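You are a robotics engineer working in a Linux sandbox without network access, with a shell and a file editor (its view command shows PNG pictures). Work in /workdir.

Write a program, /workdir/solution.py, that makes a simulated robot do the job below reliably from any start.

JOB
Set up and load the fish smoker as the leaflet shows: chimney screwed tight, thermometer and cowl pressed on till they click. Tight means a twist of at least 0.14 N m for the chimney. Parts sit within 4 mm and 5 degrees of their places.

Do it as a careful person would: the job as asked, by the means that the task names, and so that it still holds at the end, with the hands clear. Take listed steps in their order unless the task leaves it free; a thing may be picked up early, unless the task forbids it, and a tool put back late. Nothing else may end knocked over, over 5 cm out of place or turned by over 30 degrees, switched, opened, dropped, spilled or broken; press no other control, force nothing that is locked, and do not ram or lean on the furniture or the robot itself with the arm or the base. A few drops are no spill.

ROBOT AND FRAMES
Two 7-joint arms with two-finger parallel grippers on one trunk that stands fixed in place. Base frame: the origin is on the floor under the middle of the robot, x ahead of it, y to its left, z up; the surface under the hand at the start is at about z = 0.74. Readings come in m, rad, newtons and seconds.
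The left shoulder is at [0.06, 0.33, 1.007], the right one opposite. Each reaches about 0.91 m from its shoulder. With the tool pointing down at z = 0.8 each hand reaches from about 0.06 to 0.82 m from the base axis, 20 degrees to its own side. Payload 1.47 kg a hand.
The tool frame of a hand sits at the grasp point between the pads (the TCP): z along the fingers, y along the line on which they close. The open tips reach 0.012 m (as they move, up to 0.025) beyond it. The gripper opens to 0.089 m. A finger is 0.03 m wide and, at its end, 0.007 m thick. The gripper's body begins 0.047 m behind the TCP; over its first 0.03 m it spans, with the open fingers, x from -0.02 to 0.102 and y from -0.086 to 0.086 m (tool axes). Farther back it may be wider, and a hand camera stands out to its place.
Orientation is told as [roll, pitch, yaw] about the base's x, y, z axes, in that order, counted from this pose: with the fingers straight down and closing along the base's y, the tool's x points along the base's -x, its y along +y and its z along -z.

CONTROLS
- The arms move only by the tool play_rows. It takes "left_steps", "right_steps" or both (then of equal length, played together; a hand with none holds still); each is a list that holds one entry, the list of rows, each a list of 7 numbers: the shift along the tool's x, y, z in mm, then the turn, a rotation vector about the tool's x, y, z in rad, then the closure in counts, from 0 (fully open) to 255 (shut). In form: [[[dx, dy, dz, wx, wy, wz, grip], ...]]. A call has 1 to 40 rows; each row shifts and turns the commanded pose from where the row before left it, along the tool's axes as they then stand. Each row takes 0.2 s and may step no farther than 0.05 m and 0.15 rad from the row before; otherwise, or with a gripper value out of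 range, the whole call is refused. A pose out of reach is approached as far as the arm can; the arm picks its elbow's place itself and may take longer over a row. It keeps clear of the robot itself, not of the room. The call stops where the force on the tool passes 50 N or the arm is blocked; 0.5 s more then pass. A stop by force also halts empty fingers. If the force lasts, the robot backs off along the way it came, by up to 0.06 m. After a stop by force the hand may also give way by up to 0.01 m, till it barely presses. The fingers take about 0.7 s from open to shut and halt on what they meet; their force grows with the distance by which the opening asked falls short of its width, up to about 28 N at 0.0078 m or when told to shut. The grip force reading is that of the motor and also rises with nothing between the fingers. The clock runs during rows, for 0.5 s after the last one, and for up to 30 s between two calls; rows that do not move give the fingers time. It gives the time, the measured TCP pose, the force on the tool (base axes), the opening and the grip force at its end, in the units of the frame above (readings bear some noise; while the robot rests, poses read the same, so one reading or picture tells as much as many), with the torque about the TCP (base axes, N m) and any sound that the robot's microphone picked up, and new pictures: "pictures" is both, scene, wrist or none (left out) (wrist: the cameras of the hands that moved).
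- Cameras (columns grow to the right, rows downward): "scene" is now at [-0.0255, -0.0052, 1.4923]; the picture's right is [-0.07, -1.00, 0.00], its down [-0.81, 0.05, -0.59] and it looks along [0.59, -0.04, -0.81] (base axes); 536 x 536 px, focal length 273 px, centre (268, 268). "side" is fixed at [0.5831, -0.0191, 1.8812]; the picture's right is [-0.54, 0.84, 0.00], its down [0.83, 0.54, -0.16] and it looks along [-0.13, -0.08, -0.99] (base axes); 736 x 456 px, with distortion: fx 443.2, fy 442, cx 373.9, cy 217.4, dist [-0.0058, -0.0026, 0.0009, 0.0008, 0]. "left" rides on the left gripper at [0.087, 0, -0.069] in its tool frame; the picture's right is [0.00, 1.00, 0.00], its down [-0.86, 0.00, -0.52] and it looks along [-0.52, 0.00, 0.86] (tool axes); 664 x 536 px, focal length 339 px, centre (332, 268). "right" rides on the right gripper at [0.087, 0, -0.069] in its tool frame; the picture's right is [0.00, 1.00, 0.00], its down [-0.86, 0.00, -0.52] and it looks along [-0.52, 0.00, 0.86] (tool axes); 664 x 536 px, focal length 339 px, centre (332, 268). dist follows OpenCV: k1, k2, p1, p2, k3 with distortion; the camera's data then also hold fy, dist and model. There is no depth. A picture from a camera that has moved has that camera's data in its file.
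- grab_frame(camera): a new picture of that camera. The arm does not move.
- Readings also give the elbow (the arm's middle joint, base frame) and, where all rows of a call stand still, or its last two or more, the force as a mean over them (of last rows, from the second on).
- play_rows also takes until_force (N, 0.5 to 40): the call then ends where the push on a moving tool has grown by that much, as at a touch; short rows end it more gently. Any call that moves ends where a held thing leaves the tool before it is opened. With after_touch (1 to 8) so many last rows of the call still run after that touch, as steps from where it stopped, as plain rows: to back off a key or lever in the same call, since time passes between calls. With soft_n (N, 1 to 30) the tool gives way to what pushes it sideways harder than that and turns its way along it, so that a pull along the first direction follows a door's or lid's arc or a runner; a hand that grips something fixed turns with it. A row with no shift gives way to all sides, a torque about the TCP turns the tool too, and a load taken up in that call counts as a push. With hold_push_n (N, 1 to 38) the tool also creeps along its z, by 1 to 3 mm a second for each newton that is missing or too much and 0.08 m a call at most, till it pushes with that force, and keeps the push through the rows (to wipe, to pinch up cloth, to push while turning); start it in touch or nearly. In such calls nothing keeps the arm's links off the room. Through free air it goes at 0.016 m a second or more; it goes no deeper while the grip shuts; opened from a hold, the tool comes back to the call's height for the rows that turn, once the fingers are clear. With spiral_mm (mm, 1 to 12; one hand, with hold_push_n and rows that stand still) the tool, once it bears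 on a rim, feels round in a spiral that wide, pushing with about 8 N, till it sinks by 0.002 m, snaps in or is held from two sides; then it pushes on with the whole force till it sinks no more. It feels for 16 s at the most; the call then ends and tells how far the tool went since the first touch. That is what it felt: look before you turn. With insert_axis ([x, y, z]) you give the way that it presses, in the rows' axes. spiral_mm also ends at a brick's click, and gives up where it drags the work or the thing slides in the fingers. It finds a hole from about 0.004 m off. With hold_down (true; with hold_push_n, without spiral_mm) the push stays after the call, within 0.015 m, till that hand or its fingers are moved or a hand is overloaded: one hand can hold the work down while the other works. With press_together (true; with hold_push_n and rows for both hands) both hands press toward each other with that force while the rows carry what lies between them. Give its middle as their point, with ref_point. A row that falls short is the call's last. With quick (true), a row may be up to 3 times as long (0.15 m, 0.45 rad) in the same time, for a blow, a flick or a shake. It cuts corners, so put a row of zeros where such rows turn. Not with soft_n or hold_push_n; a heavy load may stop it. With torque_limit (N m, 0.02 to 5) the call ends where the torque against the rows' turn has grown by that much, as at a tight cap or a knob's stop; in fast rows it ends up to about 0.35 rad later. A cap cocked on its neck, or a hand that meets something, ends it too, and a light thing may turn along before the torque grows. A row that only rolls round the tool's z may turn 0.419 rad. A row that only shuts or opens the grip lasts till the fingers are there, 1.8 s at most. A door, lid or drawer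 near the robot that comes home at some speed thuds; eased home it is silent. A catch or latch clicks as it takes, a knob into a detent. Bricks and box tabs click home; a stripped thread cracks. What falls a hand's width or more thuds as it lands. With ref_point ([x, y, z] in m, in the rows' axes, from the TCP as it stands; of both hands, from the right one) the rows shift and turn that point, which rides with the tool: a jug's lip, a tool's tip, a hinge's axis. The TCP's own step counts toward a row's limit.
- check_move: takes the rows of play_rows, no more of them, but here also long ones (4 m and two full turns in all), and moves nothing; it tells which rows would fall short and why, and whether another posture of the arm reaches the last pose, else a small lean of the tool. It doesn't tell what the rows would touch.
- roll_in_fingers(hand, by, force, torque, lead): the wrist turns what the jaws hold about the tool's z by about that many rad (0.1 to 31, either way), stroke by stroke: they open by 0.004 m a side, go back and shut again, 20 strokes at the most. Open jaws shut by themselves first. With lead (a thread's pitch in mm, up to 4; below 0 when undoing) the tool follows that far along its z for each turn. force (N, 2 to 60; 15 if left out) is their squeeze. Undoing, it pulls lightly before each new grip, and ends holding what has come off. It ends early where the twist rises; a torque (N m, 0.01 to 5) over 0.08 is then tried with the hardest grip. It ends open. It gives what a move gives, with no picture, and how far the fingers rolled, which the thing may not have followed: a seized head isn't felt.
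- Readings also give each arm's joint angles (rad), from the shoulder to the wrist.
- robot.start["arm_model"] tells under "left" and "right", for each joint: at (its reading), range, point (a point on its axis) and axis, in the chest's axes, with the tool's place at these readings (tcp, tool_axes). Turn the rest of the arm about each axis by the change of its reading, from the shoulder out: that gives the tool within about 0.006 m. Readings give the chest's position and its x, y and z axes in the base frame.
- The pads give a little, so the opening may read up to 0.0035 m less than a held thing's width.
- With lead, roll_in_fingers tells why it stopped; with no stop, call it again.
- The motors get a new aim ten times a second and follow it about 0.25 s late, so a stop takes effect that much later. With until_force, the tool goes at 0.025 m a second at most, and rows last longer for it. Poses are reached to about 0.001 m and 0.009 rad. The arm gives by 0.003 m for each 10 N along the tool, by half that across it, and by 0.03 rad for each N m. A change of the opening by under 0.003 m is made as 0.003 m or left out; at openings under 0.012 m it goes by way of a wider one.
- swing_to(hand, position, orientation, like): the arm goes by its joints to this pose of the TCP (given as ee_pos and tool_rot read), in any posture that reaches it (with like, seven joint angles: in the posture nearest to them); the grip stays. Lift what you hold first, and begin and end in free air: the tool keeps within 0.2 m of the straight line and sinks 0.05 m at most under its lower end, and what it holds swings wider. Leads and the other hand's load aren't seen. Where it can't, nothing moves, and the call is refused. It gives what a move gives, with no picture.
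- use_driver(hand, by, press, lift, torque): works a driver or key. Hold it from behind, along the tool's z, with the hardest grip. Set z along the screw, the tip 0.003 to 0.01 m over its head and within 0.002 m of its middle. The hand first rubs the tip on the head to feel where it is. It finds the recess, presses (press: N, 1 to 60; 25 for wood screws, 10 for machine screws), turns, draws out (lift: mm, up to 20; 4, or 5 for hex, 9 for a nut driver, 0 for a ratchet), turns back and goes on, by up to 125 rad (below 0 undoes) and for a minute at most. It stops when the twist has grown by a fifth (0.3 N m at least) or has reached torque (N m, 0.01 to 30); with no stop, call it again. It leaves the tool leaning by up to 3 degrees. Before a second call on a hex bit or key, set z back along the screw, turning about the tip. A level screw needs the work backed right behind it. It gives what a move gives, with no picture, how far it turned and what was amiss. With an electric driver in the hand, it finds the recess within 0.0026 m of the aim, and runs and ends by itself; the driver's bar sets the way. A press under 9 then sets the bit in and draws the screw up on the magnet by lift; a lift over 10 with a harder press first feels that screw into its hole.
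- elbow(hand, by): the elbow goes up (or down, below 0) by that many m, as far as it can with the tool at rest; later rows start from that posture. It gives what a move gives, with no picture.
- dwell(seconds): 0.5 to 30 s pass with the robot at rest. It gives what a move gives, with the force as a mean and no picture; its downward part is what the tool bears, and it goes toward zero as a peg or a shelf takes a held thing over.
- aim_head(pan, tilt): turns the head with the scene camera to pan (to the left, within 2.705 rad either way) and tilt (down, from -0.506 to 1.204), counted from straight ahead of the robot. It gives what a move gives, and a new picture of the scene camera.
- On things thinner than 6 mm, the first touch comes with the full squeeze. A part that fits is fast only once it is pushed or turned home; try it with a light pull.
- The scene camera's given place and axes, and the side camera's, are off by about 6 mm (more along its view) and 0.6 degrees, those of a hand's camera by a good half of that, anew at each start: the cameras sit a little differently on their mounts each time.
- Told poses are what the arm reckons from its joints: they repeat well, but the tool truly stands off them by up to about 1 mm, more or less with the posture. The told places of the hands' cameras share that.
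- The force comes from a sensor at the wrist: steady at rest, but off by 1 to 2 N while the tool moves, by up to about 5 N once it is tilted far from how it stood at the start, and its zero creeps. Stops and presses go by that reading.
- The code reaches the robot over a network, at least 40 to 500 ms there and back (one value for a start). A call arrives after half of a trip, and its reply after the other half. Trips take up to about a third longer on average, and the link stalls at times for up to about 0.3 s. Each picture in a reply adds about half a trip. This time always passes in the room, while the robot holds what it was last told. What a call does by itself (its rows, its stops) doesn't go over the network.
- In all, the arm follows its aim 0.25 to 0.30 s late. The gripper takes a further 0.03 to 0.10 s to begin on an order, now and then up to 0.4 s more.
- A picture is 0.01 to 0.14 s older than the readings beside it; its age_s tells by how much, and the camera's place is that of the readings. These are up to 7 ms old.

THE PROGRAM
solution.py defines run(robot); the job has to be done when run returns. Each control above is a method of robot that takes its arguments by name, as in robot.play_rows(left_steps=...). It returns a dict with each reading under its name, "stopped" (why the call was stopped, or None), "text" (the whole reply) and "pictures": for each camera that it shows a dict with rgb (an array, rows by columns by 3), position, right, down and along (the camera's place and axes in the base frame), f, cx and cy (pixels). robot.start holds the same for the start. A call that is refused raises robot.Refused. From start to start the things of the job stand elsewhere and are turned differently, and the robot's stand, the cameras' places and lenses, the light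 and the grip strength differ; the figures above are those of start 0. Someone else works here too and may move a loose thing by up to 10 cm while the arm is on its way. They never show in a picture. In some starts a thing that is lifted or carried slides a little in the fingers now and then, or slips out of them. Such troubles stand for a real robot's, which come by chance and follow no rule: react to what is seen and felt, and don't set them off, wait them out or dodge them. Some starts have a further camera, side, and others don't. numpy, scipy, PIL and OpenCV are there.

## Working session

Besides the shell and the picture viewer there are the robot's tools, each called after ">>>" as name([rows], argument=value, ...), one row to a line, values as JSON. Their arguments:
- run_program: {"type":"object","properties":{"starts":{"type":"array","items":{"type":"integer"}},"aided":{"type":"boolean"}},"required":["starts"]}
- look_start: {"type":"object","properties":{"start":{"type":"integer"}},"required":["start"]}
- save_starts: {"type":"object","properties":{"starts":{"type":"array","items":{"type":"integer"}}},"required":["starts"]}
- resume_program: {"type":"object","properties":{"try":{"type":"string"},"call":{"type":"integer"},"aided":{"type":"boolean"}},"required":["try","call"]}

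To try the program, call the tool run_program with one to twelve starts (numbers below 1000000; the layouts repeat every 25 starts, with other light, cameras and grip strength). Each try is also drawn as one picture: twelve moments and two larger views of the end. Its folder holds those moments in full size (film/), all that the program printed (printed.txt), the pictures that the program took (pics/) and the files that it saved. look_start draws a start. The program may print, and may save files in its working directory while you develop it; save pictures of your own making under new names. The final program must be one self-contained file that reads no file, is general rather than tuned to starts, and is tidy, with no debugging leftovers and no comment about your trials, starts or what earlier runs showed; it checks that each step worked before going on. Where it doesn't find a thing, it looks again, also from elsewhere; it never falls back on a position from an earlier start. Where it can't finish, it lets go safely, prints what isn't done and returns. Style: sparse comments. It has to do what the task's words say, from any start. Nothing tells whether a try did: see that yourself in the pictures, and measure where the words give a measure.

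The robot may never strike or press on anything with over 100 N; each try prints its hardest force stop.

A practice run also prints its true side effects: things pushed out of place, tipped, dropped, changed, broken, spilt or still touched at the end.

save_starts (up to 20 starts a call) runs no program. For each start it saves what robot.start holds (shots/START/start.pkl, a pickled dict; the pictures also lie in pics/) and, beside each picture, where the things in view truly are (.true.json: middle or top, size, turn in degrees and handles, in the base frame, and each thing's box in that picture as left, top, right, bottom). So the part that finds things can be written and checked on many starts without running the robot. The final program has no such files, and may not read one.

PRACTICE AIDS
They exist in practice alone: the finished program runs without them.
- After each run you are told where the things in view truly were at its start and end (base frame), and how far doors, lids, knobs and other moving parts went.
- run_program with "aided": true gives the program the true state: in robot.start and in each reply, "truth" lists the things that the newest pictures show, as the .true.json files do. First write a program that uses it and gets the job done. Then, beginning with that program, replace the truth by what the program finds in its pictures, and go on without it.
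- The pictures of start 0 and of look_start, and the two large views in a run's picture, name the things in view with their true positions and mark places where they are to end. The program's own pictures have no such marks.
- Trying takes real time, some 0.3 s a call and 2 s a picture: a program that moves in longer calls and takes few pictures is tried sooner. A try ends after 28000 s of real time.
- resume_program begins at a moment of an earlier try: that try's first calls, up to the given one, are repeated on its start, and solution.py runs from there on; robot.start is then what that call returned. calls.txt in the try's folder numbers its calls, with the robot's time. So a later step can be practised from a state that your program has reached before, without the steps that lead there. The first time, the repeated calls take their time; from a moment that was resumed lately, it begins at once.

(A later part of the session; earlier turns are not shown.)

>>> run_program(starts=[145,146,147,150,151,152,153])

```text
start 145: the program ran to its end; ended at 1143 s after 543 calls; force stops 0; side effects: none; picture: runs/047_start145/film.png
truly, at the start (base frame, m): fire box middle [0.622, -0.096, 0.767], turned 84.0 degrees; drip plate middle [0.513, 0.295, 0.765], turned -65.0 degrees; smoke chamber middle [0.683, -0.426, 0.811], turned -92.0 degrees; wood chip pan middle [0.48, 0.118, 0.755], turned -90.0 degrees; wood chip pan middle [0.562, 0.118, 0.755], turned -90.0 degrees; sprat rod middle [0.687, 0.3, 0.81], turned -90.0 degrees; salmon rod middle [0.687, 0.136, 0.814], turned -90.0 degrees; sprat rod middle [0.687, 0.259, 0.81], turned -90.0 degrees; sprat rod middle [0.687, 0.218, 0.81], turned -90.0 degrees; salmon rod middle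 [0.687, 0.095, 0.814], turned -90.0 degrees; sprat rod middle [0.687, 0.177, 0.81], turned -90.0 degrees; smoker lid middle [0.511, -0.419, 0.764], turned -92.0 degrees; thermometer middle [0.481, -0.029, 0.778], turned -91.0 degrees; chimney middle [0.443, -0.101, 0.763], turned -82.0 degrees; chimney cowl middle [0.48, -0.165, 0.766], turned -91.0 degrees; fittings holder middle [0.48, -0.097, 0.763], turned -91.0 degrees
truly, at the end (base frame, m): fire box middle [0.622, -0.096, 0.767], turned 84.0 degrees; drip plate middle [0.623, -0.097, 0.791], turned -96.0 degrees; smoke chamber middle [0.622, -0.097, 0.852], turned -96.0 degrees; wood chip pan middle [0.619, -0.128, 0.76], turned -97.0 degrees; wood chip pan middle [0.626, -0.065, 0.76], turned -96.0 degrees; sprat rod middle [0.625, -0.081, 0.86], turned -96.0 degrees; salmon rod middle [0.628, -0.05, 0.864], turned -96.0 degrees; sprat rod middle [0.631, -0.017, 0.86], turned -97.0 degrees; sprat rod middle [0.62, -0.113, 0.86], turned -96.0 degrees; salmon rod middle [0.617, -0.144, 0.864], turned -96.0 degrees; sprat rod middle [0.613, -0.177, 0.86], turned -97.0 degrees; smoker lid middle [0.622, -0.097, 0.935], turned -96.0 degrees; thermometer middle [0.629, -0.033, 0.928], turned -127.0 degrees; chimney middle [0.614, -0.165, 0.95], turned 54.0 degrees; chimney cowl middle [0.614, -0.165, 0.981], turned -97.0 degrees; smoker tray middle [0.596, -0.422, 0.746], turned -92.0 degrees
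The smoker is set up and loaded.

start 146: the program ran to its end; ended at 1318 s after 608 calls; force stops 0; side effects: none; picture: runs/047_start146/film.png
truly, at the start (base frame, m): fire box middle [0.564, -0.157, 0.767], turned 179.0 degrees; drip plate middle [0.43, 0.28, 0.766], turned 37.0 degrees; smoke chamber middle [0.604, -0.435, 0.811], turned -90.0 degrees; wood chip pan middle [0.395, 0.068, 0.755], turned -93.0 degrees; wood chip pan middle [0.47, 0.058, 0.755], turned -172.0 degrees; sprat rod middle [0.611, 0.241, 0.81], turned -93.0 degrees; salmon rod middle [0.603, 0.077, 0.814], turned -93.0 degrees; sprat rod middle [0.609, 0.2, 0.81], turned -93.0 degrees; sprat rod middle [0.607, 0.159, 0.81], turned -93.0 degrees; salmon rod middle [0.601, 0.036, 0.814], turned -93.0 degrees; sprat rod middle [0.605, 0.118, 0.81], turned -93.0 degrees; smoker lid middle [0.432, -0.435, 0.764], turned -90.0 degrees; thermometer middle [0.44, -0.014, 0.752], turned -47.0 degrees; chimney middle [0.379, -0.123, 0.769], turned 86.0 degrees; chimney cowl middle [0.356, -0.19, 0.766], turned -95.0 degrees; smoker tray middle [0.517, -0.435, 0.746], turned -90.0 degrees
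truly, at the end (base frame, m): fire box middle [0.564, -0.157, 0.767], turned 179.0 degrees; drip plate middle [0.565, -0.157, 0.791], turned -1.0 degrees; smoke chamber middle [0.565, -0.157, 0.852], turned 179.0 degrees; wood chip pan middle [0.596, -0.157, 0.76], turned 179.0 degrees; wood chip pan middle [0.534, -0.157, 0.76], turned -1.0 degrees; sprat rod middle [0.485, -0.157, 0.86], turned 179.0 degrees; salmon rod middle [0.518, -0.156, 0.864], turned -1.0 degrees; sprat rod middle [0.581, -0.157, 0.86], turned -1.0 degrees; sprat rod middle [0.549, -0.157, 0.86], turned -1.0 degrees; salmon rod middle [0.613, -0.157, 0.864], turned 179.0 degrees; sprat rod middle [0.645, -0.158, 0.86], turned -1.0 degrees; smoker lid middle [0.566, -0.157, 0.935], turned 179.0 degrees; thermometer middle [0.63, -0.158, 0.928], turned 92.0 degrees; chimney middle [0.498, -0.156, 0.95], turned -21.0 degrees; chimney cowl middle [0.498, -0.156, 0.981], turned 171.0 degrees; smoker tray middle [0.517, -0.435, 0.746], turned -90.0 degrees
Trying again: the left hand was held up: stopped in row 7 (left hand): the held thing left the tool; the commanded pose is now the measured one.
The smoker is set up and loaded.

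start 147: the program ran to its end; ended at 1226 s after 574 calls; force stops 0; side effects: none; picture: runs/047_start147/film.png
truly, at the start (base frame, m): fire box middle [0.609, -0.042, 0.767], turned -83.0 degrees; drip plate middle [0.477, 0.301, 0.763], turned -13.0 degrees; smoke chamber middle [0.666, -0.333, 0.811], turned -93.0 degrees; wood chip pan middle [0.431, 0.186, 0.755], turned -94.0 degrees; wood chip pan middle [0.512, 0.18, 0.755], turned -94.0 degrees; sprat rod middle [0.65, 0.354, 0.81], turned -94.0 degrees; salmon rod middle [0.638, 0.19, 0.814], turned -94.0 degrees; sprat rod middle [0.647, 0.313, 0.81], turned -94.0 degrees; sprat rod middle [0.644, 0.272, 0.81], turned -94.0 degrees; salmon rod middle [0.635, 0.149, 0.814], turned -94.0 degrees; sprat rod middle [0.641, 0.231, 0.81], turned -94.0 degrees; smoker lid middle [0.495, -0.325, 0.764], turned -93.0 degrees; thermometer middle [0.491, 0.009, 0.762], turned -154.0 degrees; chimney middle [0.379, -0.03, 0.763], turned -74.0 degrees; chimney cowl middle [0.414, -0.108, 0.766], turned -81.0 degrees; fittings holder middle [0.418, -0.037, 0.763], turned -103.0 degrees
truly, at the end (base frame, m): fire box middle [0.609, -0.042, 0.767], turned -83.0 degrees; drip plate middle [0.608, -0.042, 0.791], turned 97.0 degrees; smoke chamber middle [0.608, -0.042, 0.852], turned -83.0 degrees; wood chip pan middle [0.605, -0.012, 0.76], turned -83.0 degrees; wood chip pan middle [0.613, -0.073, 0.76], turned 97.0 degrees; sprat rod middle [0.618, -0.122, 0.86], turned -83.0 degrees; salmon rod middle [0.603, 0.005, 0.864], turned -83.0 degrees; sprat rod middle [0.598, 0.037, 0.86], turned -83.0 degrees; sprat rod middle [0.607, -0.027, 0.86], turned -83.0 degrees;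 salmon rod middle [0.616, -0.09, 0.864], turned -82.0 degrees; sprat rod middle [0.611, -0.058, 0.86], turned -83.0 degrees; smoker lid middle [0.608, -0.043, 0.935], turned -83.0 degrees; thermometer middle [0.6, 0.021, 0.928], turned 130.0 degrees; chimney middle [0.616, -0.11, 0.95], turned 151.0 degrees; chimney cowl middle [0.616, -0.11, 0.981], turned -75.0 degrees
The smoker is set up and loaded.

start 150: the program ran to its end; ended at 1467 s after 615 calls; force stops 0; side effects: none; picture: runs/047_start150/film.png
truly, at the start (base frame, m): fire box middle [0.561, -0.093, 0.767], turned -97.0 degrees; drip plate middle [0.417, 0.32, 0.766], turned 142.0 degrees; smoke chamber middle [0.598, -0.393, 0.811], turned -90.0 degrees; wood chip pan middle [0.407, 0.116, 0.755], turned -89.0 degrees; wood chip pan middle [0.489, 0.118, 0.755], turned -89.0 degrees; sprat rod middle [0.612, 0.302, 0.81], turned -89.0 degrees; salmon rod middle [0.614, 0.138, 0.814], turned -89.0 degrees; sprat rod middle [0.612, 0.261, 0.81], turned -89.0 degrees; sprat rod middle [0.613, 0.22, 0.81], turned -89.0 degrees; salmon rod middle [0.615, 0.097, 0.814], turned -89.0 degrees; sprat rod middle [0.614, 0.179, 0.81], turned -89.0 degrees; smoker lid middle [0.426, -0.394, 0.764], turned -90.0 degrees; thermometer middle [0.46, 0.034, 0.767], turned 42.0 degrees; chimney middle [0.324, -0.076, 0.757], turned -18.0 degrees; chimney cowl middle [0.338, -0.155, 0.762], turned -176.0 degrees; fittings holder middle [0.384, -0.087, 0.763], turned -93.0 degrees
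truly, at the end (base frame, m): fire box middle [0.561, -0.093, 0.767], turned -97.0 degrees; drip plate middle [0.562, -0.094, 0.791], turned -97.0 degrees; smoke chamber middle [0.561, -0.093, 0.852], turned 82.0 degrees; wood chip pan middle [0.566, -0.062, 0.76], turned -97.0 degrees; wood chip pan middle [0.557, -0.123, 0.76], turned 82.0 degrees; sprat rod middle [0.572, -0.014, 0.86], turned -98.0 degrees; salmon rod middle [0.555, -0.141, 0.864], turned -98.0 degrees; sprat rod middle [0.564, -0.078, 0.86], turned -98.0 degrees; sprat rod middle [0.559, -0.108, 0.86], turned -98.0 degrees; salmon rod middle [0.568, -0.046, 0.864], turned -98.0 degrees; sprat rod middle [0.551, -0.172, 0.86], turned -98.0 degrees; smoker lid middle [0.56, -0.093, 0.935], turned -98.0 degrees; thermometer middle [0.57, -0.029, 0.928], turned 58.0 degrees; chimney middle [0.551, -0.16, 0.95], turned 123.0 degrees; chimney cowl middle [0.551, -0.16, 0.981], turned -65.0 degrees; smoker tray middle [0.511, -0.394, 0.746], turned -90.0 degrees
The smoker is set up and loaded.

start 151: the program ran to its end; ended at 2185 s after 945 calls; force stops 0; side effects: none; picture: runs/047_start151/film.png
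truly, at the start (base frame, m): fire box middle [0.656, -0.205, 0.767], turned 10.0 degrees; drip plate middle [0.523, 0.17, 0.764], turned -94.0 degrees; smoke chamber middle [0.686, -0.482, 0.811], turned -87.0 degrees; wood chip pan middle [0.472, 0.038, 0.755], turned -94.0 degrees; wood chip pan middle [0.553, 0.033, 0.755], turned -94.0 degrees; sprat rod middle [0.691, 0.206, 0.81], turned -94.0 degrees; salmon rod middle [0.679, 0.043, 0.814], turned -94.0 degrees; sprat rod middle [0.688, 0.165, 0.81], turned -94.0 degrees; sprat rod middle [0.685, 0.125, 0.81], turned -94.0 degrees; salmon rod middle [0.677, 0.002, 0.814], turned -94.0 degrees; sprat rod middle [0.682, 0.084, 0.81], turned -94.0 degrees; smoker lid middle [0.515, -0.492, 0.764], turned -87.0 degrees; thermometer middle [0.428, -0.04, 0.752], turned 89.0 degrees; chimney middle [0.431, -0.184, 0.763], turned -122.0 degrees; chimney cowl middle [0.474, -0.265, 0.766], turned -88.0 degrees; rod stand middle [0.599, 0.11, 0.792], turned -94.0 degrees
truly, at the end (base frame, m): fire box middle [0.656, -0.205, 0.767], turned 10.0 degrees; drip plate middle [0.657, -0.207, 0.791], turned -170.0 degrees; smoke chamber middle [0.655, -0.205, 0.852], turned 10.0 degrees; wood chip pan middle [0.625, -0.211, 0.76], turned -170.0 degrees; wood chip pan middle [0.686, -0.199, 0.76], turned -170.0 degrees; sprat rod middle [0.639, -0.206, 0.86], turned 10.0 degrees; salmon rod middle [0.679, 0.042, 0.814], turned -94.0 degrees; sprat rod middle [0.59, -0.22, 0.894], turned -170.0 degrees; sprat rod middle [0.671, -0.202, 0.86], turned 10.0 degrees; salmon rod middle [0.676, 0.001, 0.814], turned -94.0 degrees; sprat rod middle [0.572, -0.218, 0.861], turned -170.0 degrees; smoker lid middle [0.515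, -0.492, 0.764], turned -87.0 degrees; thermometer middle [0.428, -0.041, 0.752], turned 89.0 degrees; chimney middle [0.431, -0.184, 0.763], turned -122.0 degrees; chimney cowl middle [0.474, -0.265, 0.766], turned -88.0 degrees; fittings holder middle [0.472, -0.197, 0.763], turned -88.0 degrees
Trying again: the sprat rod does not go down into its place.
Trying again: no grip takes the sprat rod to its place.
Trying again: the sprat rod catches on its way in.
Trying again: the sprat rod catches on its way in.
Trying again: no grip takes the sprat rod to its place.
Trying again: no grip takes the sprat rod to its place.
Trying again: the sprat rod catches on its way in.
Trying again: no grip takes the sprat rod to its place.
Trying again: no grip takes the sprat rod to its place.
Giving up: no grip takes the sprat rod to its place.
Not done: smoker lid, sprat rod, sprat rod, salmon rod, salmon rod, chimney, thermometer, chimney cowl

start 152: the program ran to its end; ended at 1395 s after 584 calls; force stops 0; side effects: none; picture: runs/047_start152/film.png
truly, at the start (base frame, m): fire box middle [0.605, -0.196, 0.767], turned -96.0 degrees; drip plate middle [0.471, 0.18, 0.765], turned -105.0 degrees; smoke chamber middle [0.65, -0.477, 0.811], turned -89.0 degrees; wood chip pan middle [0.446, 0.018, 0.755], turned -87.0 degrees; wood chip pan middle [0.531, 0.039, 0.755], turned 97.0 degrees; sprat rod middle [0.642, 0.212, 0.81], turned -87.0 degrees; salmon rod middle [0.651, 0.049, 0.814], turned -87.0 degrees; sprat rod middle [0.644, 0.171, 0.81], turned -87.0 degrees; sprat rod middle [0.647, 0.131, 0.81], turned -87.0 degrees; salmon rod middle [0.654, 0.008, 0.814], turned -87.0 degrees; sprat rod middle [0.649, 0.09, 0.81], turned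 -87.0 degrees; smoker lid middle [0.478, -0.48, 0.764], turned -89.0 degrees; thermometer middle [0.517, -0.075, 0.762], turned -173.0 degrees; chimney middle [0.472, -0.18, 0.763], turned 112.0 degrees; chimney cowl middle [0.41, -0.285, 0.761], turned -20.0 degrees; fittings holder middle [0.435, -0.178, 0.763], turned -87.0 degrees
truly, at the end (base frame, m): fire box middle [0.605, -0.196, 0.767], turned -96.0 degrees; drip plate middle [0.605, -0.196, 0.791], turned -96.0 degrees; smoke chamber middle [0.604, -0.196, 0.852], turned 84.0 degrees; wood chip pan middle [0.603, -0.227, 0.76], turned -96.0 degrees; wood chip pan middle [0.609, -0.165, 0.76], turned 84.0 degrees; sprat rod middle [0.614, -0.117, 0.86], turned -96.0 degrees; salmon rod middle [0.61, -0.148, 0.864], turned -96.0 degrees; sprat rod middle [0.607, -0.18, 0.86], turned -97.0 degrees; sprat rod middle [0.603, -0.211, 0.86], turned -96.0 degrees; salmon rod middle [0.6, -0.243, 0.864], turned -96.0 degrees; sprat rod middle [0.597, -0.275, 0.86], turned -97.0 degrees; smoker lid middle [0.604, -0.196, 0.935], turned -96.0 degrees; thermometer middle [0.611, -0.133, 0.928], turned -104.0 degrees; chimney middle [0.596, -0.264, 0.95], turned 80.0 degrees; chimney cowl middle [0.596, -0.264, 0.981], turned 153.0 degrees; smoker tray middle [0.563, -0.478, 0.746], turned -89.0 degrees
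The smoker is set up and loaded.

start 153: the program ran to its end; ended at 1410 s after 681 calls; force stops 0; side effects: none; picture: runs/047_start153/film.png
truly, at the start (base frame, m): fire box middle [0.639, -0.196, 0.767], turned -92.0 degrees; drip plate middle [0.496, 0.237, 0.766], turned 180.0 degrees; smoke chamber middle [0.683, -0.496, 0.811], turned -86.0 degrees; wood chip pan middle [0.485, 0.017, 0.755], turned -89.0 degrees; wood chip pan middle [0.567, 0.018, 0.755], turned -89.0 degrees; sprat rod middle [0.69, 0.202, 0.81], turned -89.0 degrees; salmon rod middle [0.692, 0.038, 0.814], turned -89.0 degrees; sprat rod middle [0.69, 0.161, 0.81], turned -89.0 degrees; sprat rod middle [0.691, 0.12, 0.81], turned -89.0 degrees; salmon rod middle [0.692, -0.003, 0.814], turned -89.0 degrees; sprat rod middle [0.691, 0.079, 0.81], turned -89.0 degrees; smoker lid middle [0.511, -0.507, 0.764], turned -86.0 degrees; thermometer middle [0.476, -0.122, 0.778], turned -90.0 degrees; chimney middle [0.494, -0.197, 0.769], turned 115.0 degrees; chimney cowl middle [0.485, -0.305, 0.761], turned 82.0 degrees; rod stand middle [0.606, 0.099, 0.792], turned -89.0 degrees
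truly, at the end (base frame, m): fire box middle [0.639, -0.196, 0.767], turned -92.0 degrees; drip plate middle [0.64, -0.196, 0.791], turned 87.0 degrees; smoke chamber middle [0.638, -0.197, 0.852], turned -92.0 degrees; wood chip pan middle [0.638, -0.227, 0.76], turned 87.0 degrees; wood chip pan middle [0.641, -0.166, 0.76], turned -92.0 degrees; sprat rod middle [0.642, -0.117, 0.86], turned -92.0 degrees; salmon rod middle [0.641, -0.149, 0.864], turned -92.0 degrees; sprat rod middle [0.639, -0.181, 0.86], turned -92.0 degrees; sprat rod middle [0.639, -0.213, 0.86], turned -92.0 degrees; salmon rod middle [0.638, -0.245, 0.864], turned -92.0 degrees; sprat rod middle [0.636, -0.277, 0.86], turned -92.0 degrees; smoker lid middle [0.638, -0.197, 0.935], turned -92.0 degrees; thermometer middle [0.641, -0.133, 0.928], turned -33.0 degrees; chimney middle [0.636, -0.265, 0.95], turned 1.0 degrees; chimney cowl middle [0.636, -0.265, 0.981], turned -101.0 degrees
Trying again: the right hand was held up: stopped in row 5 (right hand): the held thing left the tool; the commanded pose is now the measured one.
Trying again: the right hand was held up: stopped in row 5 (right hand): the held thing left the tool; the commanded pose is now the measured one.
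Trying again: the right hand was held up: stopped in row 8 (right hand): the held thing left the tool; the commanded pose is now the measured one.
The smoker is set up and loaded.
```

```bash
cd /workdir; wc -l src/*; ls runs/047_start151 | head -50; grep -n "" runs/047_start151/log.txt | tail -150 | cut -c1-260
```

```text
   83 src/00_head.py
  215 src/20_see.py
  176 src/25_search.py
   69 src/30_gripper.py
  165 src/35_arm.py
  196 src/40_parts.py
   59 src/60_plan.py
   59 src/65_find.py
  260 src/70_job.py
  329 src/80_work.py
  173 src/90_run.py
 1784 total
calls.txt
ck_066_survey.pkl
ck_093_wood_chip_pan.pkl
ck_120_wood_chip_pan.pkl
ck_146_drip_plate.pkl
ck_172_smoke_chamber.pkl
ck_260_survey.pkl
ck_388_survey.pkl
ck_469_sprat_rod.pkl
ck_495_sprat_rod.pkl
ck_532_survey.pkl
ck_569_survey.pkl
ck_606_survey.pkl
ck_874_survey.pkl
ck_909_survey.pkl
ck_943_survey.pkl
f001_study_chimney.jpg
f002_study_thermometer.jpg
f003_study_cowl.jpg
f004_fit_pan.jpg
f005_glance_pan.jpg
f006_held_pan.jpg
f007_fit_box.jpg
f008_held_pan.jpg
f009_fit_box.jpg
f010_fit_box.jpg
f011_fit_pan.jpg
f012_fit_pan.jpg
f013_glance_pan.jpg
f014_held_pan.jpg
f015_fit_box.jpg
f016_held_pan.jpg
f017_fit_box.jpg
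f018_fit_box.jpg
f019_fit_pan.jpg
f020_fit_plate.jpg
f021_glance_plate.jpg
f022_held_plate.jpg
f023_fit_box.jpg
f024_held_plate.jpg
f025_fit_box.jpg
f026_fit_box.jpg
f027_fit_plate.jpg
f028_fit_chamber.jpg
f029_glance_chamber.jpg
f030_held_chamber.jpg
f031_fit_box.jpg
f032_held_chamber.jpg
f033_fit_box.jpg
f034_fit_chamber.jpg
48:386/162 30 held chamber [ 1.6  2.2 -2.3  1.1 -0.2 -0. ] 0.53
49:386/162 31 fit box [-0.1 -0.3  0.   0.1  0.5  0. ] 0.59
50:391/165 32 held chamber [-0.5  0.6  0.4  0.2  0.2  0. ] 0.46
51:391/165 33 fit box [ 0.4  0.9 -1.2  0.6 -0.3  0.1] 0.52
52:397/167 down chamber [ 0.2 -0.9  0.5] [0.24, -0.19, 0.18] [-2.3 -1.9 -2.3] stopped in row 14 (right hand): the forc
53:402/172 34 fit chamber [ 0.3 -1.2 -0.4  0.  -0.1 -0.1] 0.47
54:402/172 misfit chamber [ 0.8 -0.2  0.1]
55:427/178 35 fit sprat [-0.3  2.2 -1.8  0.1  0.5 -0. ] 0.53
56:433/182 36 glance sprat [-0.1 -0.6  0.9 -0.4 -0.1 -0. ] 0.64
57:440/185 grip sprat right 6.0 27.2 short 0.3 lean 55 [-0.3  0.1  0.6] [ 1.1  1.1 -0.4  0.9 -0.7  0.6  1.5]
58:450/190 37 held sprat [0.1 2.6 6.3 2.  0.  0.2] 0.58
59:450/190 38 fit chamber [-0.8 -0.5 -0.1  0.2  0.1 -0.1] 0.49
60:457/193 39 held sprat [-0.   0.2  0.4  0.1  0.  -0.3] 0.7
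61:457/193 40 fit chamber [-0.1  0.1 -0.5  0.2  0.1  0.1] 0.49
62:462/195 down sprat [ 0.7 -1.1 10.9] [0.26, 0.16, -0.04] [ 0.  -0.2  2.3] stopped in row 7 (right hand): the force
63:463/197 41 held sprat [-0.   0.7  2.9 -1.4 -0.   0.1] 0.69
64:463/197 42 fit chamber [ 0.1 -0.3 -0.4 -0.   0.1 -0. ] 0.51
65:467/199 down sprat [ 0.3 -0.  13.9] [0.59, 0.39, 0.24] [ 0.4 -0.7  1.6] stopped in row 5 (right hand): the force
66:469/201 43 held sprat [-0.  -0.2 -0.2 -0.9  0.   0. ] 0.65
67:469/201 44 fit chamber [ 0.  -0.2 -0.4  0.1 -0.2 -0.1] 0.5
68:473/203 down sprat [ 0.5 -2.  14.7] [0.56, -0.01, 0.27] [-0.8 -3.2  0.5] stopped in row 4 (right hand): the force
69:474/205 45 held sprat [-0.  -0.2 -0.5 -0.3  0.  -0.1] 0.63
70:474/205 46 fit chamber [ 0.2 -0.2  0.5  0.9  0.  -0.1] 0.48
71:478/207 down sprat [ 0.6  0.5 14.5] [0.49, 0.1, 0.34] [-1.  -2.6  1.8] stopped in row 5 (right hand): the force
72:480/209 47 held sprat [-0.  -0.1 -0.3 -0.2  0.  -0.2] 0.63
73:480/209 48 fit chamber [-0.1  0.4 -0.   0.2 -0.1  0.1] 0.49
74:484/211 down sprat [-0.6  0.1 13.9] [0.59, 0.58, -0.15] [ 0.2 -1.4  1.1] stopped in row 4 (right hand): the force
75:485/213 49 held sprat [ 0.  -0.  -0.1 -0.2  0.  -0.2] 0.66
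76:485/213 50 fit chamber [-0.6 -0.1 -0.4  0.1 -0.1  0. ] 0.47
77:491/216 down sprat [ 0.4 -0.3 12.8] [0.37, -0.02, 0.1] [ 2.8 -0.1  1.4] stopped in row 6 (right hand): the force
78:Trying again: the sprat rod does not go down into its place.
79:545/248 locate chamber (array([ 655.2, -205.2,  783.8]), -170) 0.5
80:545/248 locate rod (array([683.2, 104.2, 737.3]), -94) 0.57
81:545/248 locate board (array([ 471.9, -197.3,  739.3]), -88) 0.74
82:545/248 locate lid (array([ 514.5, -491.8,  743.5]), -87) 0.57
83:582/260 51 study sprat (array([ 638. , -205.1,  893.8]), [0.04, -0.08, 1.0]) 0.64
84:Trying again: no grip takes the sprat rod to its place.
85:604/267 52 fit sprat [ 0.2  1.8 -1.  -0.3  0.2  0.1] 0.62
86:609/271 53 glance sprat [ 0.2 -0.4  1.   0.3 -0.5  0. ] 0.68
87:616/274 grip sprat right 6.0 27.2 short -0.8 lean 35 [-0.5  0.3  0.9] [ 0.7  1.   0.1  0.9 -0.7  0.9  1.2]
88:622/277 54 held sprat [-0.  -0.1 -0.1 -0.5  0.1 -0.3] 0.44
89:622/277 55 fit chamber [ 1.1  0.6 -0.8  0.  -0.  -0.3] 0.53
90:Trying again: the sprat rod catches on its way in.
91:683/310 locate chamber (array([ 656. , -205.3,  783.4]), -170) 0.51
92:683/310 locate rod (array([683. , 103.9, 736.7]), -94) 0.56
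93:683/310 locate board (array([ 472.1, -197.2,  739. ]), -88) 0.74
94:683/310 locate lid (array([ 514.8, -491.9,  743.4]), -87) 0.59
95:720/323 56 study sprat (array([ 645.7, -201.5,  976.1]), [0.38, -0.8, 0.46]) 0.28
96:740/331 57 study sprat (array([ 749.6, -141.2,  873.5]), [0.98, 0.12, -0.15]) 0.35
97:760/339 58 study sprat (array([ 752.4, -253.4,  917.2]), [0.91, 0.13, -0.4]) 0.27
98:794/354 59 study sprat (array([745.8,  42.8, 755.9]), [-0.95, 0.32, -0.03]) 0.01
99:831/369 60 study sprat (array([ 546.7, -229.2,  907. ]), [0.96, 0.15, 0.23]) 0.32
100:855/379 61 study sprat (array([ 811.5, -298.5,  859.5]), [0.93, 0.36, 0.09]) 0.06
101:878/388 62 study sprat (array([ 731.6, -191.9,  893.5]), [0.03, -0.08, 1.0]) 0.77
102:896/394 63 fit sprat [-0.3 -0.2  0.1  0.1  0.4  0. ] 0.64
103:902/398 64 glance sprat [ 0.   0.  -0.4  0.1  0.3 -0. ] 0.65
104:909/401 grip sprat right 21.9 27.8 short -0.1 lean 15 [-0.4  0.4  0.4] [-0.   0.6  0.2  1.4 -0.   0.9 -0. ]
105:911/403 65 held sprat [-0.1  0.2 -0.2  0.5  0.6  0.2] 0.48
106:911/403 66 fit chamber [-3.9  0.4 -0.8  0.2  1.6  0.1] 0.54
107:919/406 67 held sprat [ 0.1 -0.  -0.  -0.2 -1.1 -0.1] 0.63
108:919/406 68 fit chamber [ 3.9 -0.5 -0.3  0.1 -0.1 -0.1] 0.56
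109:925/408 down sprat [ 0.3 -0.1 -0.1] [0.12, -0.14, 0.01] [-0.4  0.3  1.5] stopped in row 17 (right hand): the forc
110:938/416 69 fit sprat [ 0.8 -0.1  0.5  0.3 -0.4  0.1] 0.62
111:944/420 70 glance sprat [ 0.2 -0.1 -1.  -0.3  0.2  0. ] 0.69
112:951/423 grip sprat right 6.0 27.2 short -0.2 lean 25 [0.9 0.  0.7] [-0.2  0.8  0.5  1.1  0.1  1.3 -1.6]
113:960/427 71 held sprat [ 0.   0.1  0.   1.4 -0.  -0.2] 0.49
114:960/427 72 fit chamber [ 0.6  0.1 -0.7  0.  -0.  -0.1] 0.54
115:Trying again: the sprat rod catches on its way in.
116:1001/445 73 fit sprat [ 0.3  1.6 -1.4 -0.3  0.6 -0.1] 0.64
117:1006/449 74 glance sprat [ 0.2  0.1  0.6  0.5 -0.5  0. ] 0.64
118:1013/452 grip sprat right 6.0 27.5 short -0.4 lean 35 [0.  0.3 0.5] [ 1.   0.9 -0.4  1.2 -0.3  0.6  1. ]
119:1020/455 75 held sprat [ 0.3  1.2  2.9  2.4 -0.2 -0.3] 0.68
120:1020/455 76 fit chamber [-0.3 -0.9 -0.7 -0.1  0.1  0. ] 0.55
121:1027/458 77 held sprat [ 0.   0.   0.2  0.  -0.1 -0. ] 0.67
122:1027/458 78 fit chamber [ 0.1  0.3 -0.7  0.   0.1  0.1] 0.52
123:1033/460 down sprat [ 0.5 -0.3  3.7] [-0.58, -0.32, -0.13] [0.3 0.2 0.4] stopped in row 13 (right hand): the forc
124:1034/462 79 held sprat [ 0.   0.2 -0.1  0.5 -0.1 -0.1] 0.62
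125:1034/462 80 fit chamber [-0.1  0.6 -0.3  0.2  0.2 -0.1] 0.48
126:1040/464 down sprat [0.3 0.2 2.7] [-0.44, 0.01, -0.16] [-0.2 -0.1  0.7] stopped in row 14 (right hand): the forc
127:1046/469 81 fit chamber [-0.2 -0.1 -0.5  0.2  0.2 -0. ] 0.48
128:1046/469 82 fit sprat [-0.4  0.1 -0.2 -0.1 -0.   0.2] 0.68
129:1046/469 misfit sprat [ 0.8 -0.   0.1]
130:1057/475 83 fit sprat [ 0.3  1.4 -1.3  0.1  0.8  0. ] 0.67
131:1062/479 84 glance sprat [ 0.2 -0.1  0.6 -0.2 -0.6 -0. ] 0.64
132:1069/482 grip sprat right 6.0 27.1 short 0.3 lean 25 [ 0.3 -0.3  1.8] [ 0.8  0.8 -0.3  1.2 -0.1  0.7  0.8]
133:1075/485 85 held sprat [ 0.1 -0.  -0.   0.1 -0.1 -0.4] 0.49
134:1075/485 86 fit chamber [ 0.9  0.2 -0.2  0.  -0.3  0. ] 0.54
135:1083/488 87 held sprat [ 0.2 -0.2 -0.2 -0.3 -0.4  0.3] 0.57
136:1083/488 88 fit chamber [-0.6  0.2 -0.7  0.1 -0.1  0. ] 0.53
137:1089/490 down sprat [ 0.1  0.4 -0.6] [0.51, 0.05, 0.11] [-0.4 -0.1  0.7] stopped in row 15 (right hand): the forc
138:1095/495 89 fit chamber [ 0.2 -0.7 -0.8 -0.1  0.   0.1] 0.48
139:1095/495 90 fit sprat [-0.2  0.1  0.6  1.   1.1 -0.1] 0.55
140:1095/495 misfit sprat [0.7 1.9 1.5]
141:1139/520 locate chamber (array([ 654.9, -205. ,  783.8]), -170) 0.47
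142:1139/520 locate rod (array([683.2, 103.6, 736.5]), -94) 0.46
143:1139/520 locate board (array([ 472.1, -197.3,  738.4]), -88) 0.76
144:1139/520 locate lid (array([ 514.7, -492.2,  742.8]), -87) 0.57
145:1175/532 91 study sprat (array([ 639.3, -206.6,  887.9]), [0.0, 0.01, 1.0]) 0.67
146:Trying again: no grip takes the sprat rod to its place.
147:1228/557 locate chamber (array([ 654.8, -205.8,  783.4]), -170) 0.44
148:1228/557 locate rod (array([683.2, 103.4, 736.1]), -94) 0.45
149:1228/557 locate board (array([ 471.8, -197.4,  738.7]), -88) 0.71
150:1228/557 locate lid (array([ 514.7, -492.3,  742.6]), -87) 0.54
151:1262/569 92 study sprat (array([ 639.3, -206.5,  887.7]), [0.0, 0.01, 1.0]) 0.66
152:Trying again: no grip takes the sprat rod to its place.
153:1315/594 locate chamber (array([ 654.6, -205.6,  783.1]), -170) 0.46
154:1315/594 locate rod (array([683.1, 103.4, 736.4]), -94) 0.46
155:1315/594 locate board (array([ 471.9, -197.3,  738.8]), -88) 0.73
156:1315/594 locate lid (array([ 514.6, -492.4,  743. ]), -87) 0.58
157:1352/606 93 study sprat (array([ 703. , -196.5,  888. ]), [0.01, 0.01, 1.0]) 0.68
158:1365/611 94 fit sprat [-0.3  0.8 -0.5  0.   0.1 -0.1] 0.59
159:1371/615 95 glance sprat [-0.1  0.5 -0.9  0.4  0.7  0. ] 0.53
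160:1378/618 grip sprat right 6.0 27.5 short -0.2 lean 1 [0.  0.2 0.7] [ 0.2  0.7 -0.   1.1  0.   1.3  1.6]
161:1381/620 96 held sprat [ 0.   0.   1.1  0.1 -0.1  0.2] 0.45
162:1381/620 97 fit chamber [ 0.1 -0.1 -0.6 -0.   0.1  0.1] 0.59
163:Trying again: the sprat rod catches on its way in.
164:1439/652 locate chamber (array([ 654.3, -205. ,  783.4]), -170) 0.46
165:1439/652 locate rod (array([683.6, 103.4, 736.5]), -94) 0.47
166:1439/652 locate board (array([ 472. , -197.1,  739.1]), -88) 0.76
167:1439/652 locate lid (array([ 514.7, -492.1,  742.7]), -87) 0.58
168:1476/665 98 study sprat (array([ 650.5, -190.6,  976.4]), [-0.18, 0.02, 0.98]) 0.28
169:1502/676 99 study sprat (array([ 592.6, -143. ,  816.7]), [0.14, -0.97, -0.22]) 0.38
170:1537/690 100 study sprat (array([675.9, -26.6, 856.9]), [0.06, 1.0, -0.07]) 0.11
171:1557/698 101 study sprat (array([ 834.3, -146.3,  833.2]), [-0.23, 0.31, 0.92]) 0.19
172:1580/708 102 study sprat (array([814.8,  -0.7, 736.6]), [-0.99, -0.1, 0.02]) -0.18
173:1611/720 103 study sprat (array([ 807.5, -276.3,  842.1]), [0.94, 0.25, 0.22]) 0.11
174:1636/730 104 study sprat (array([ 759. , -185. ,  884.2]), [-0.98, -0.16, 0.11]) 0.37
175:1668/742 105 study sprat (array([ 693.9, -172.1,  883.9]), [0.09, -0.97, -0.24]) 0.21
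176:1750/781 106 study sprat (array([469.9, 273.2, 868.1]), [-0.76, 0.33, 0.56]) -0.62
177:1787/795 107 study sprat (array([422.3,  68.3, 821.5]), [0.14, 0.99, -0.03]) 0.17
178:1827/810 108 study sprat (array([439.5, -63.6, 836.1]), [0.07, -0.48, 0.87]) 0.15
179:1868/825 109 study sprat (array([425.7, 237.5, 815.8]), [0.06, 0.97, 0.23]) 0.2
180:1903/838 110 study sprat (array([437.3, 254.7, 824.9]), [-0.36, -0.12, 0.92]) 0.12
181:1934/850 111 study sprat (array([ 760.1, -187.8,  887. ]), [-0.99, -0.09, 0.07]) 0.4
182:1966/862 112 study sprat (array([ 687.2, -210.9,  875.4]), [0.05, 0.14, 0.99]) 0.2
183:1999/874 113 study sprat (array([ 591.9, -198.9,  914.5]), [0.14, -0.93, -0.33]) 0.32
184:Trying again: no grip takes the sprat rod to its place.
185:2048/898 locate chamber (array([ 655.1, -205.5,  783.5]), -170) 0.45
186:2048/898 locate rod (array([683.1, 103.6, 736.9]), -94) 0.49
187:2048/898 locate board (array([ 472.3, -197.4,  739. ]), -88) 0.72
188:2048/898 locate lid (array([ 515. , -492.2,  742.8]), -87) 0.63
189:2082/909 114 study sprat (array([ 639.2, -206.2,  887.9]), [0.0, 0.01, 1.0]) 0.66
190:Trying again: no grip takes the sprat rod to its place.
191:2134/932 locate chamber (array([ 654.8, -205.8,  784.1]), -170) 0.48
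192:2134/932 locate rod (array([683. , 103.6, 737.5]), -94) 0.51
193:2134/932 locate board (array([ 472.2, -197.5,  738.9]), -88) 0.78
194:2134/932 locate lid (array([ 514.7, -491.7,  743.8]), -87) 0.62
195:2168/943 115 study sprat (array([ 639.2, -206.4,  887.8]), [-0.0, 0.01, 1.0]) 0.66
196:Giving up: no grip takes the sprat rod to its place.
197:Not done: smoker lid, sprat rod, sprat rod, salmon rod, salmon rod, chimney, thermometer, chimney cowl
```

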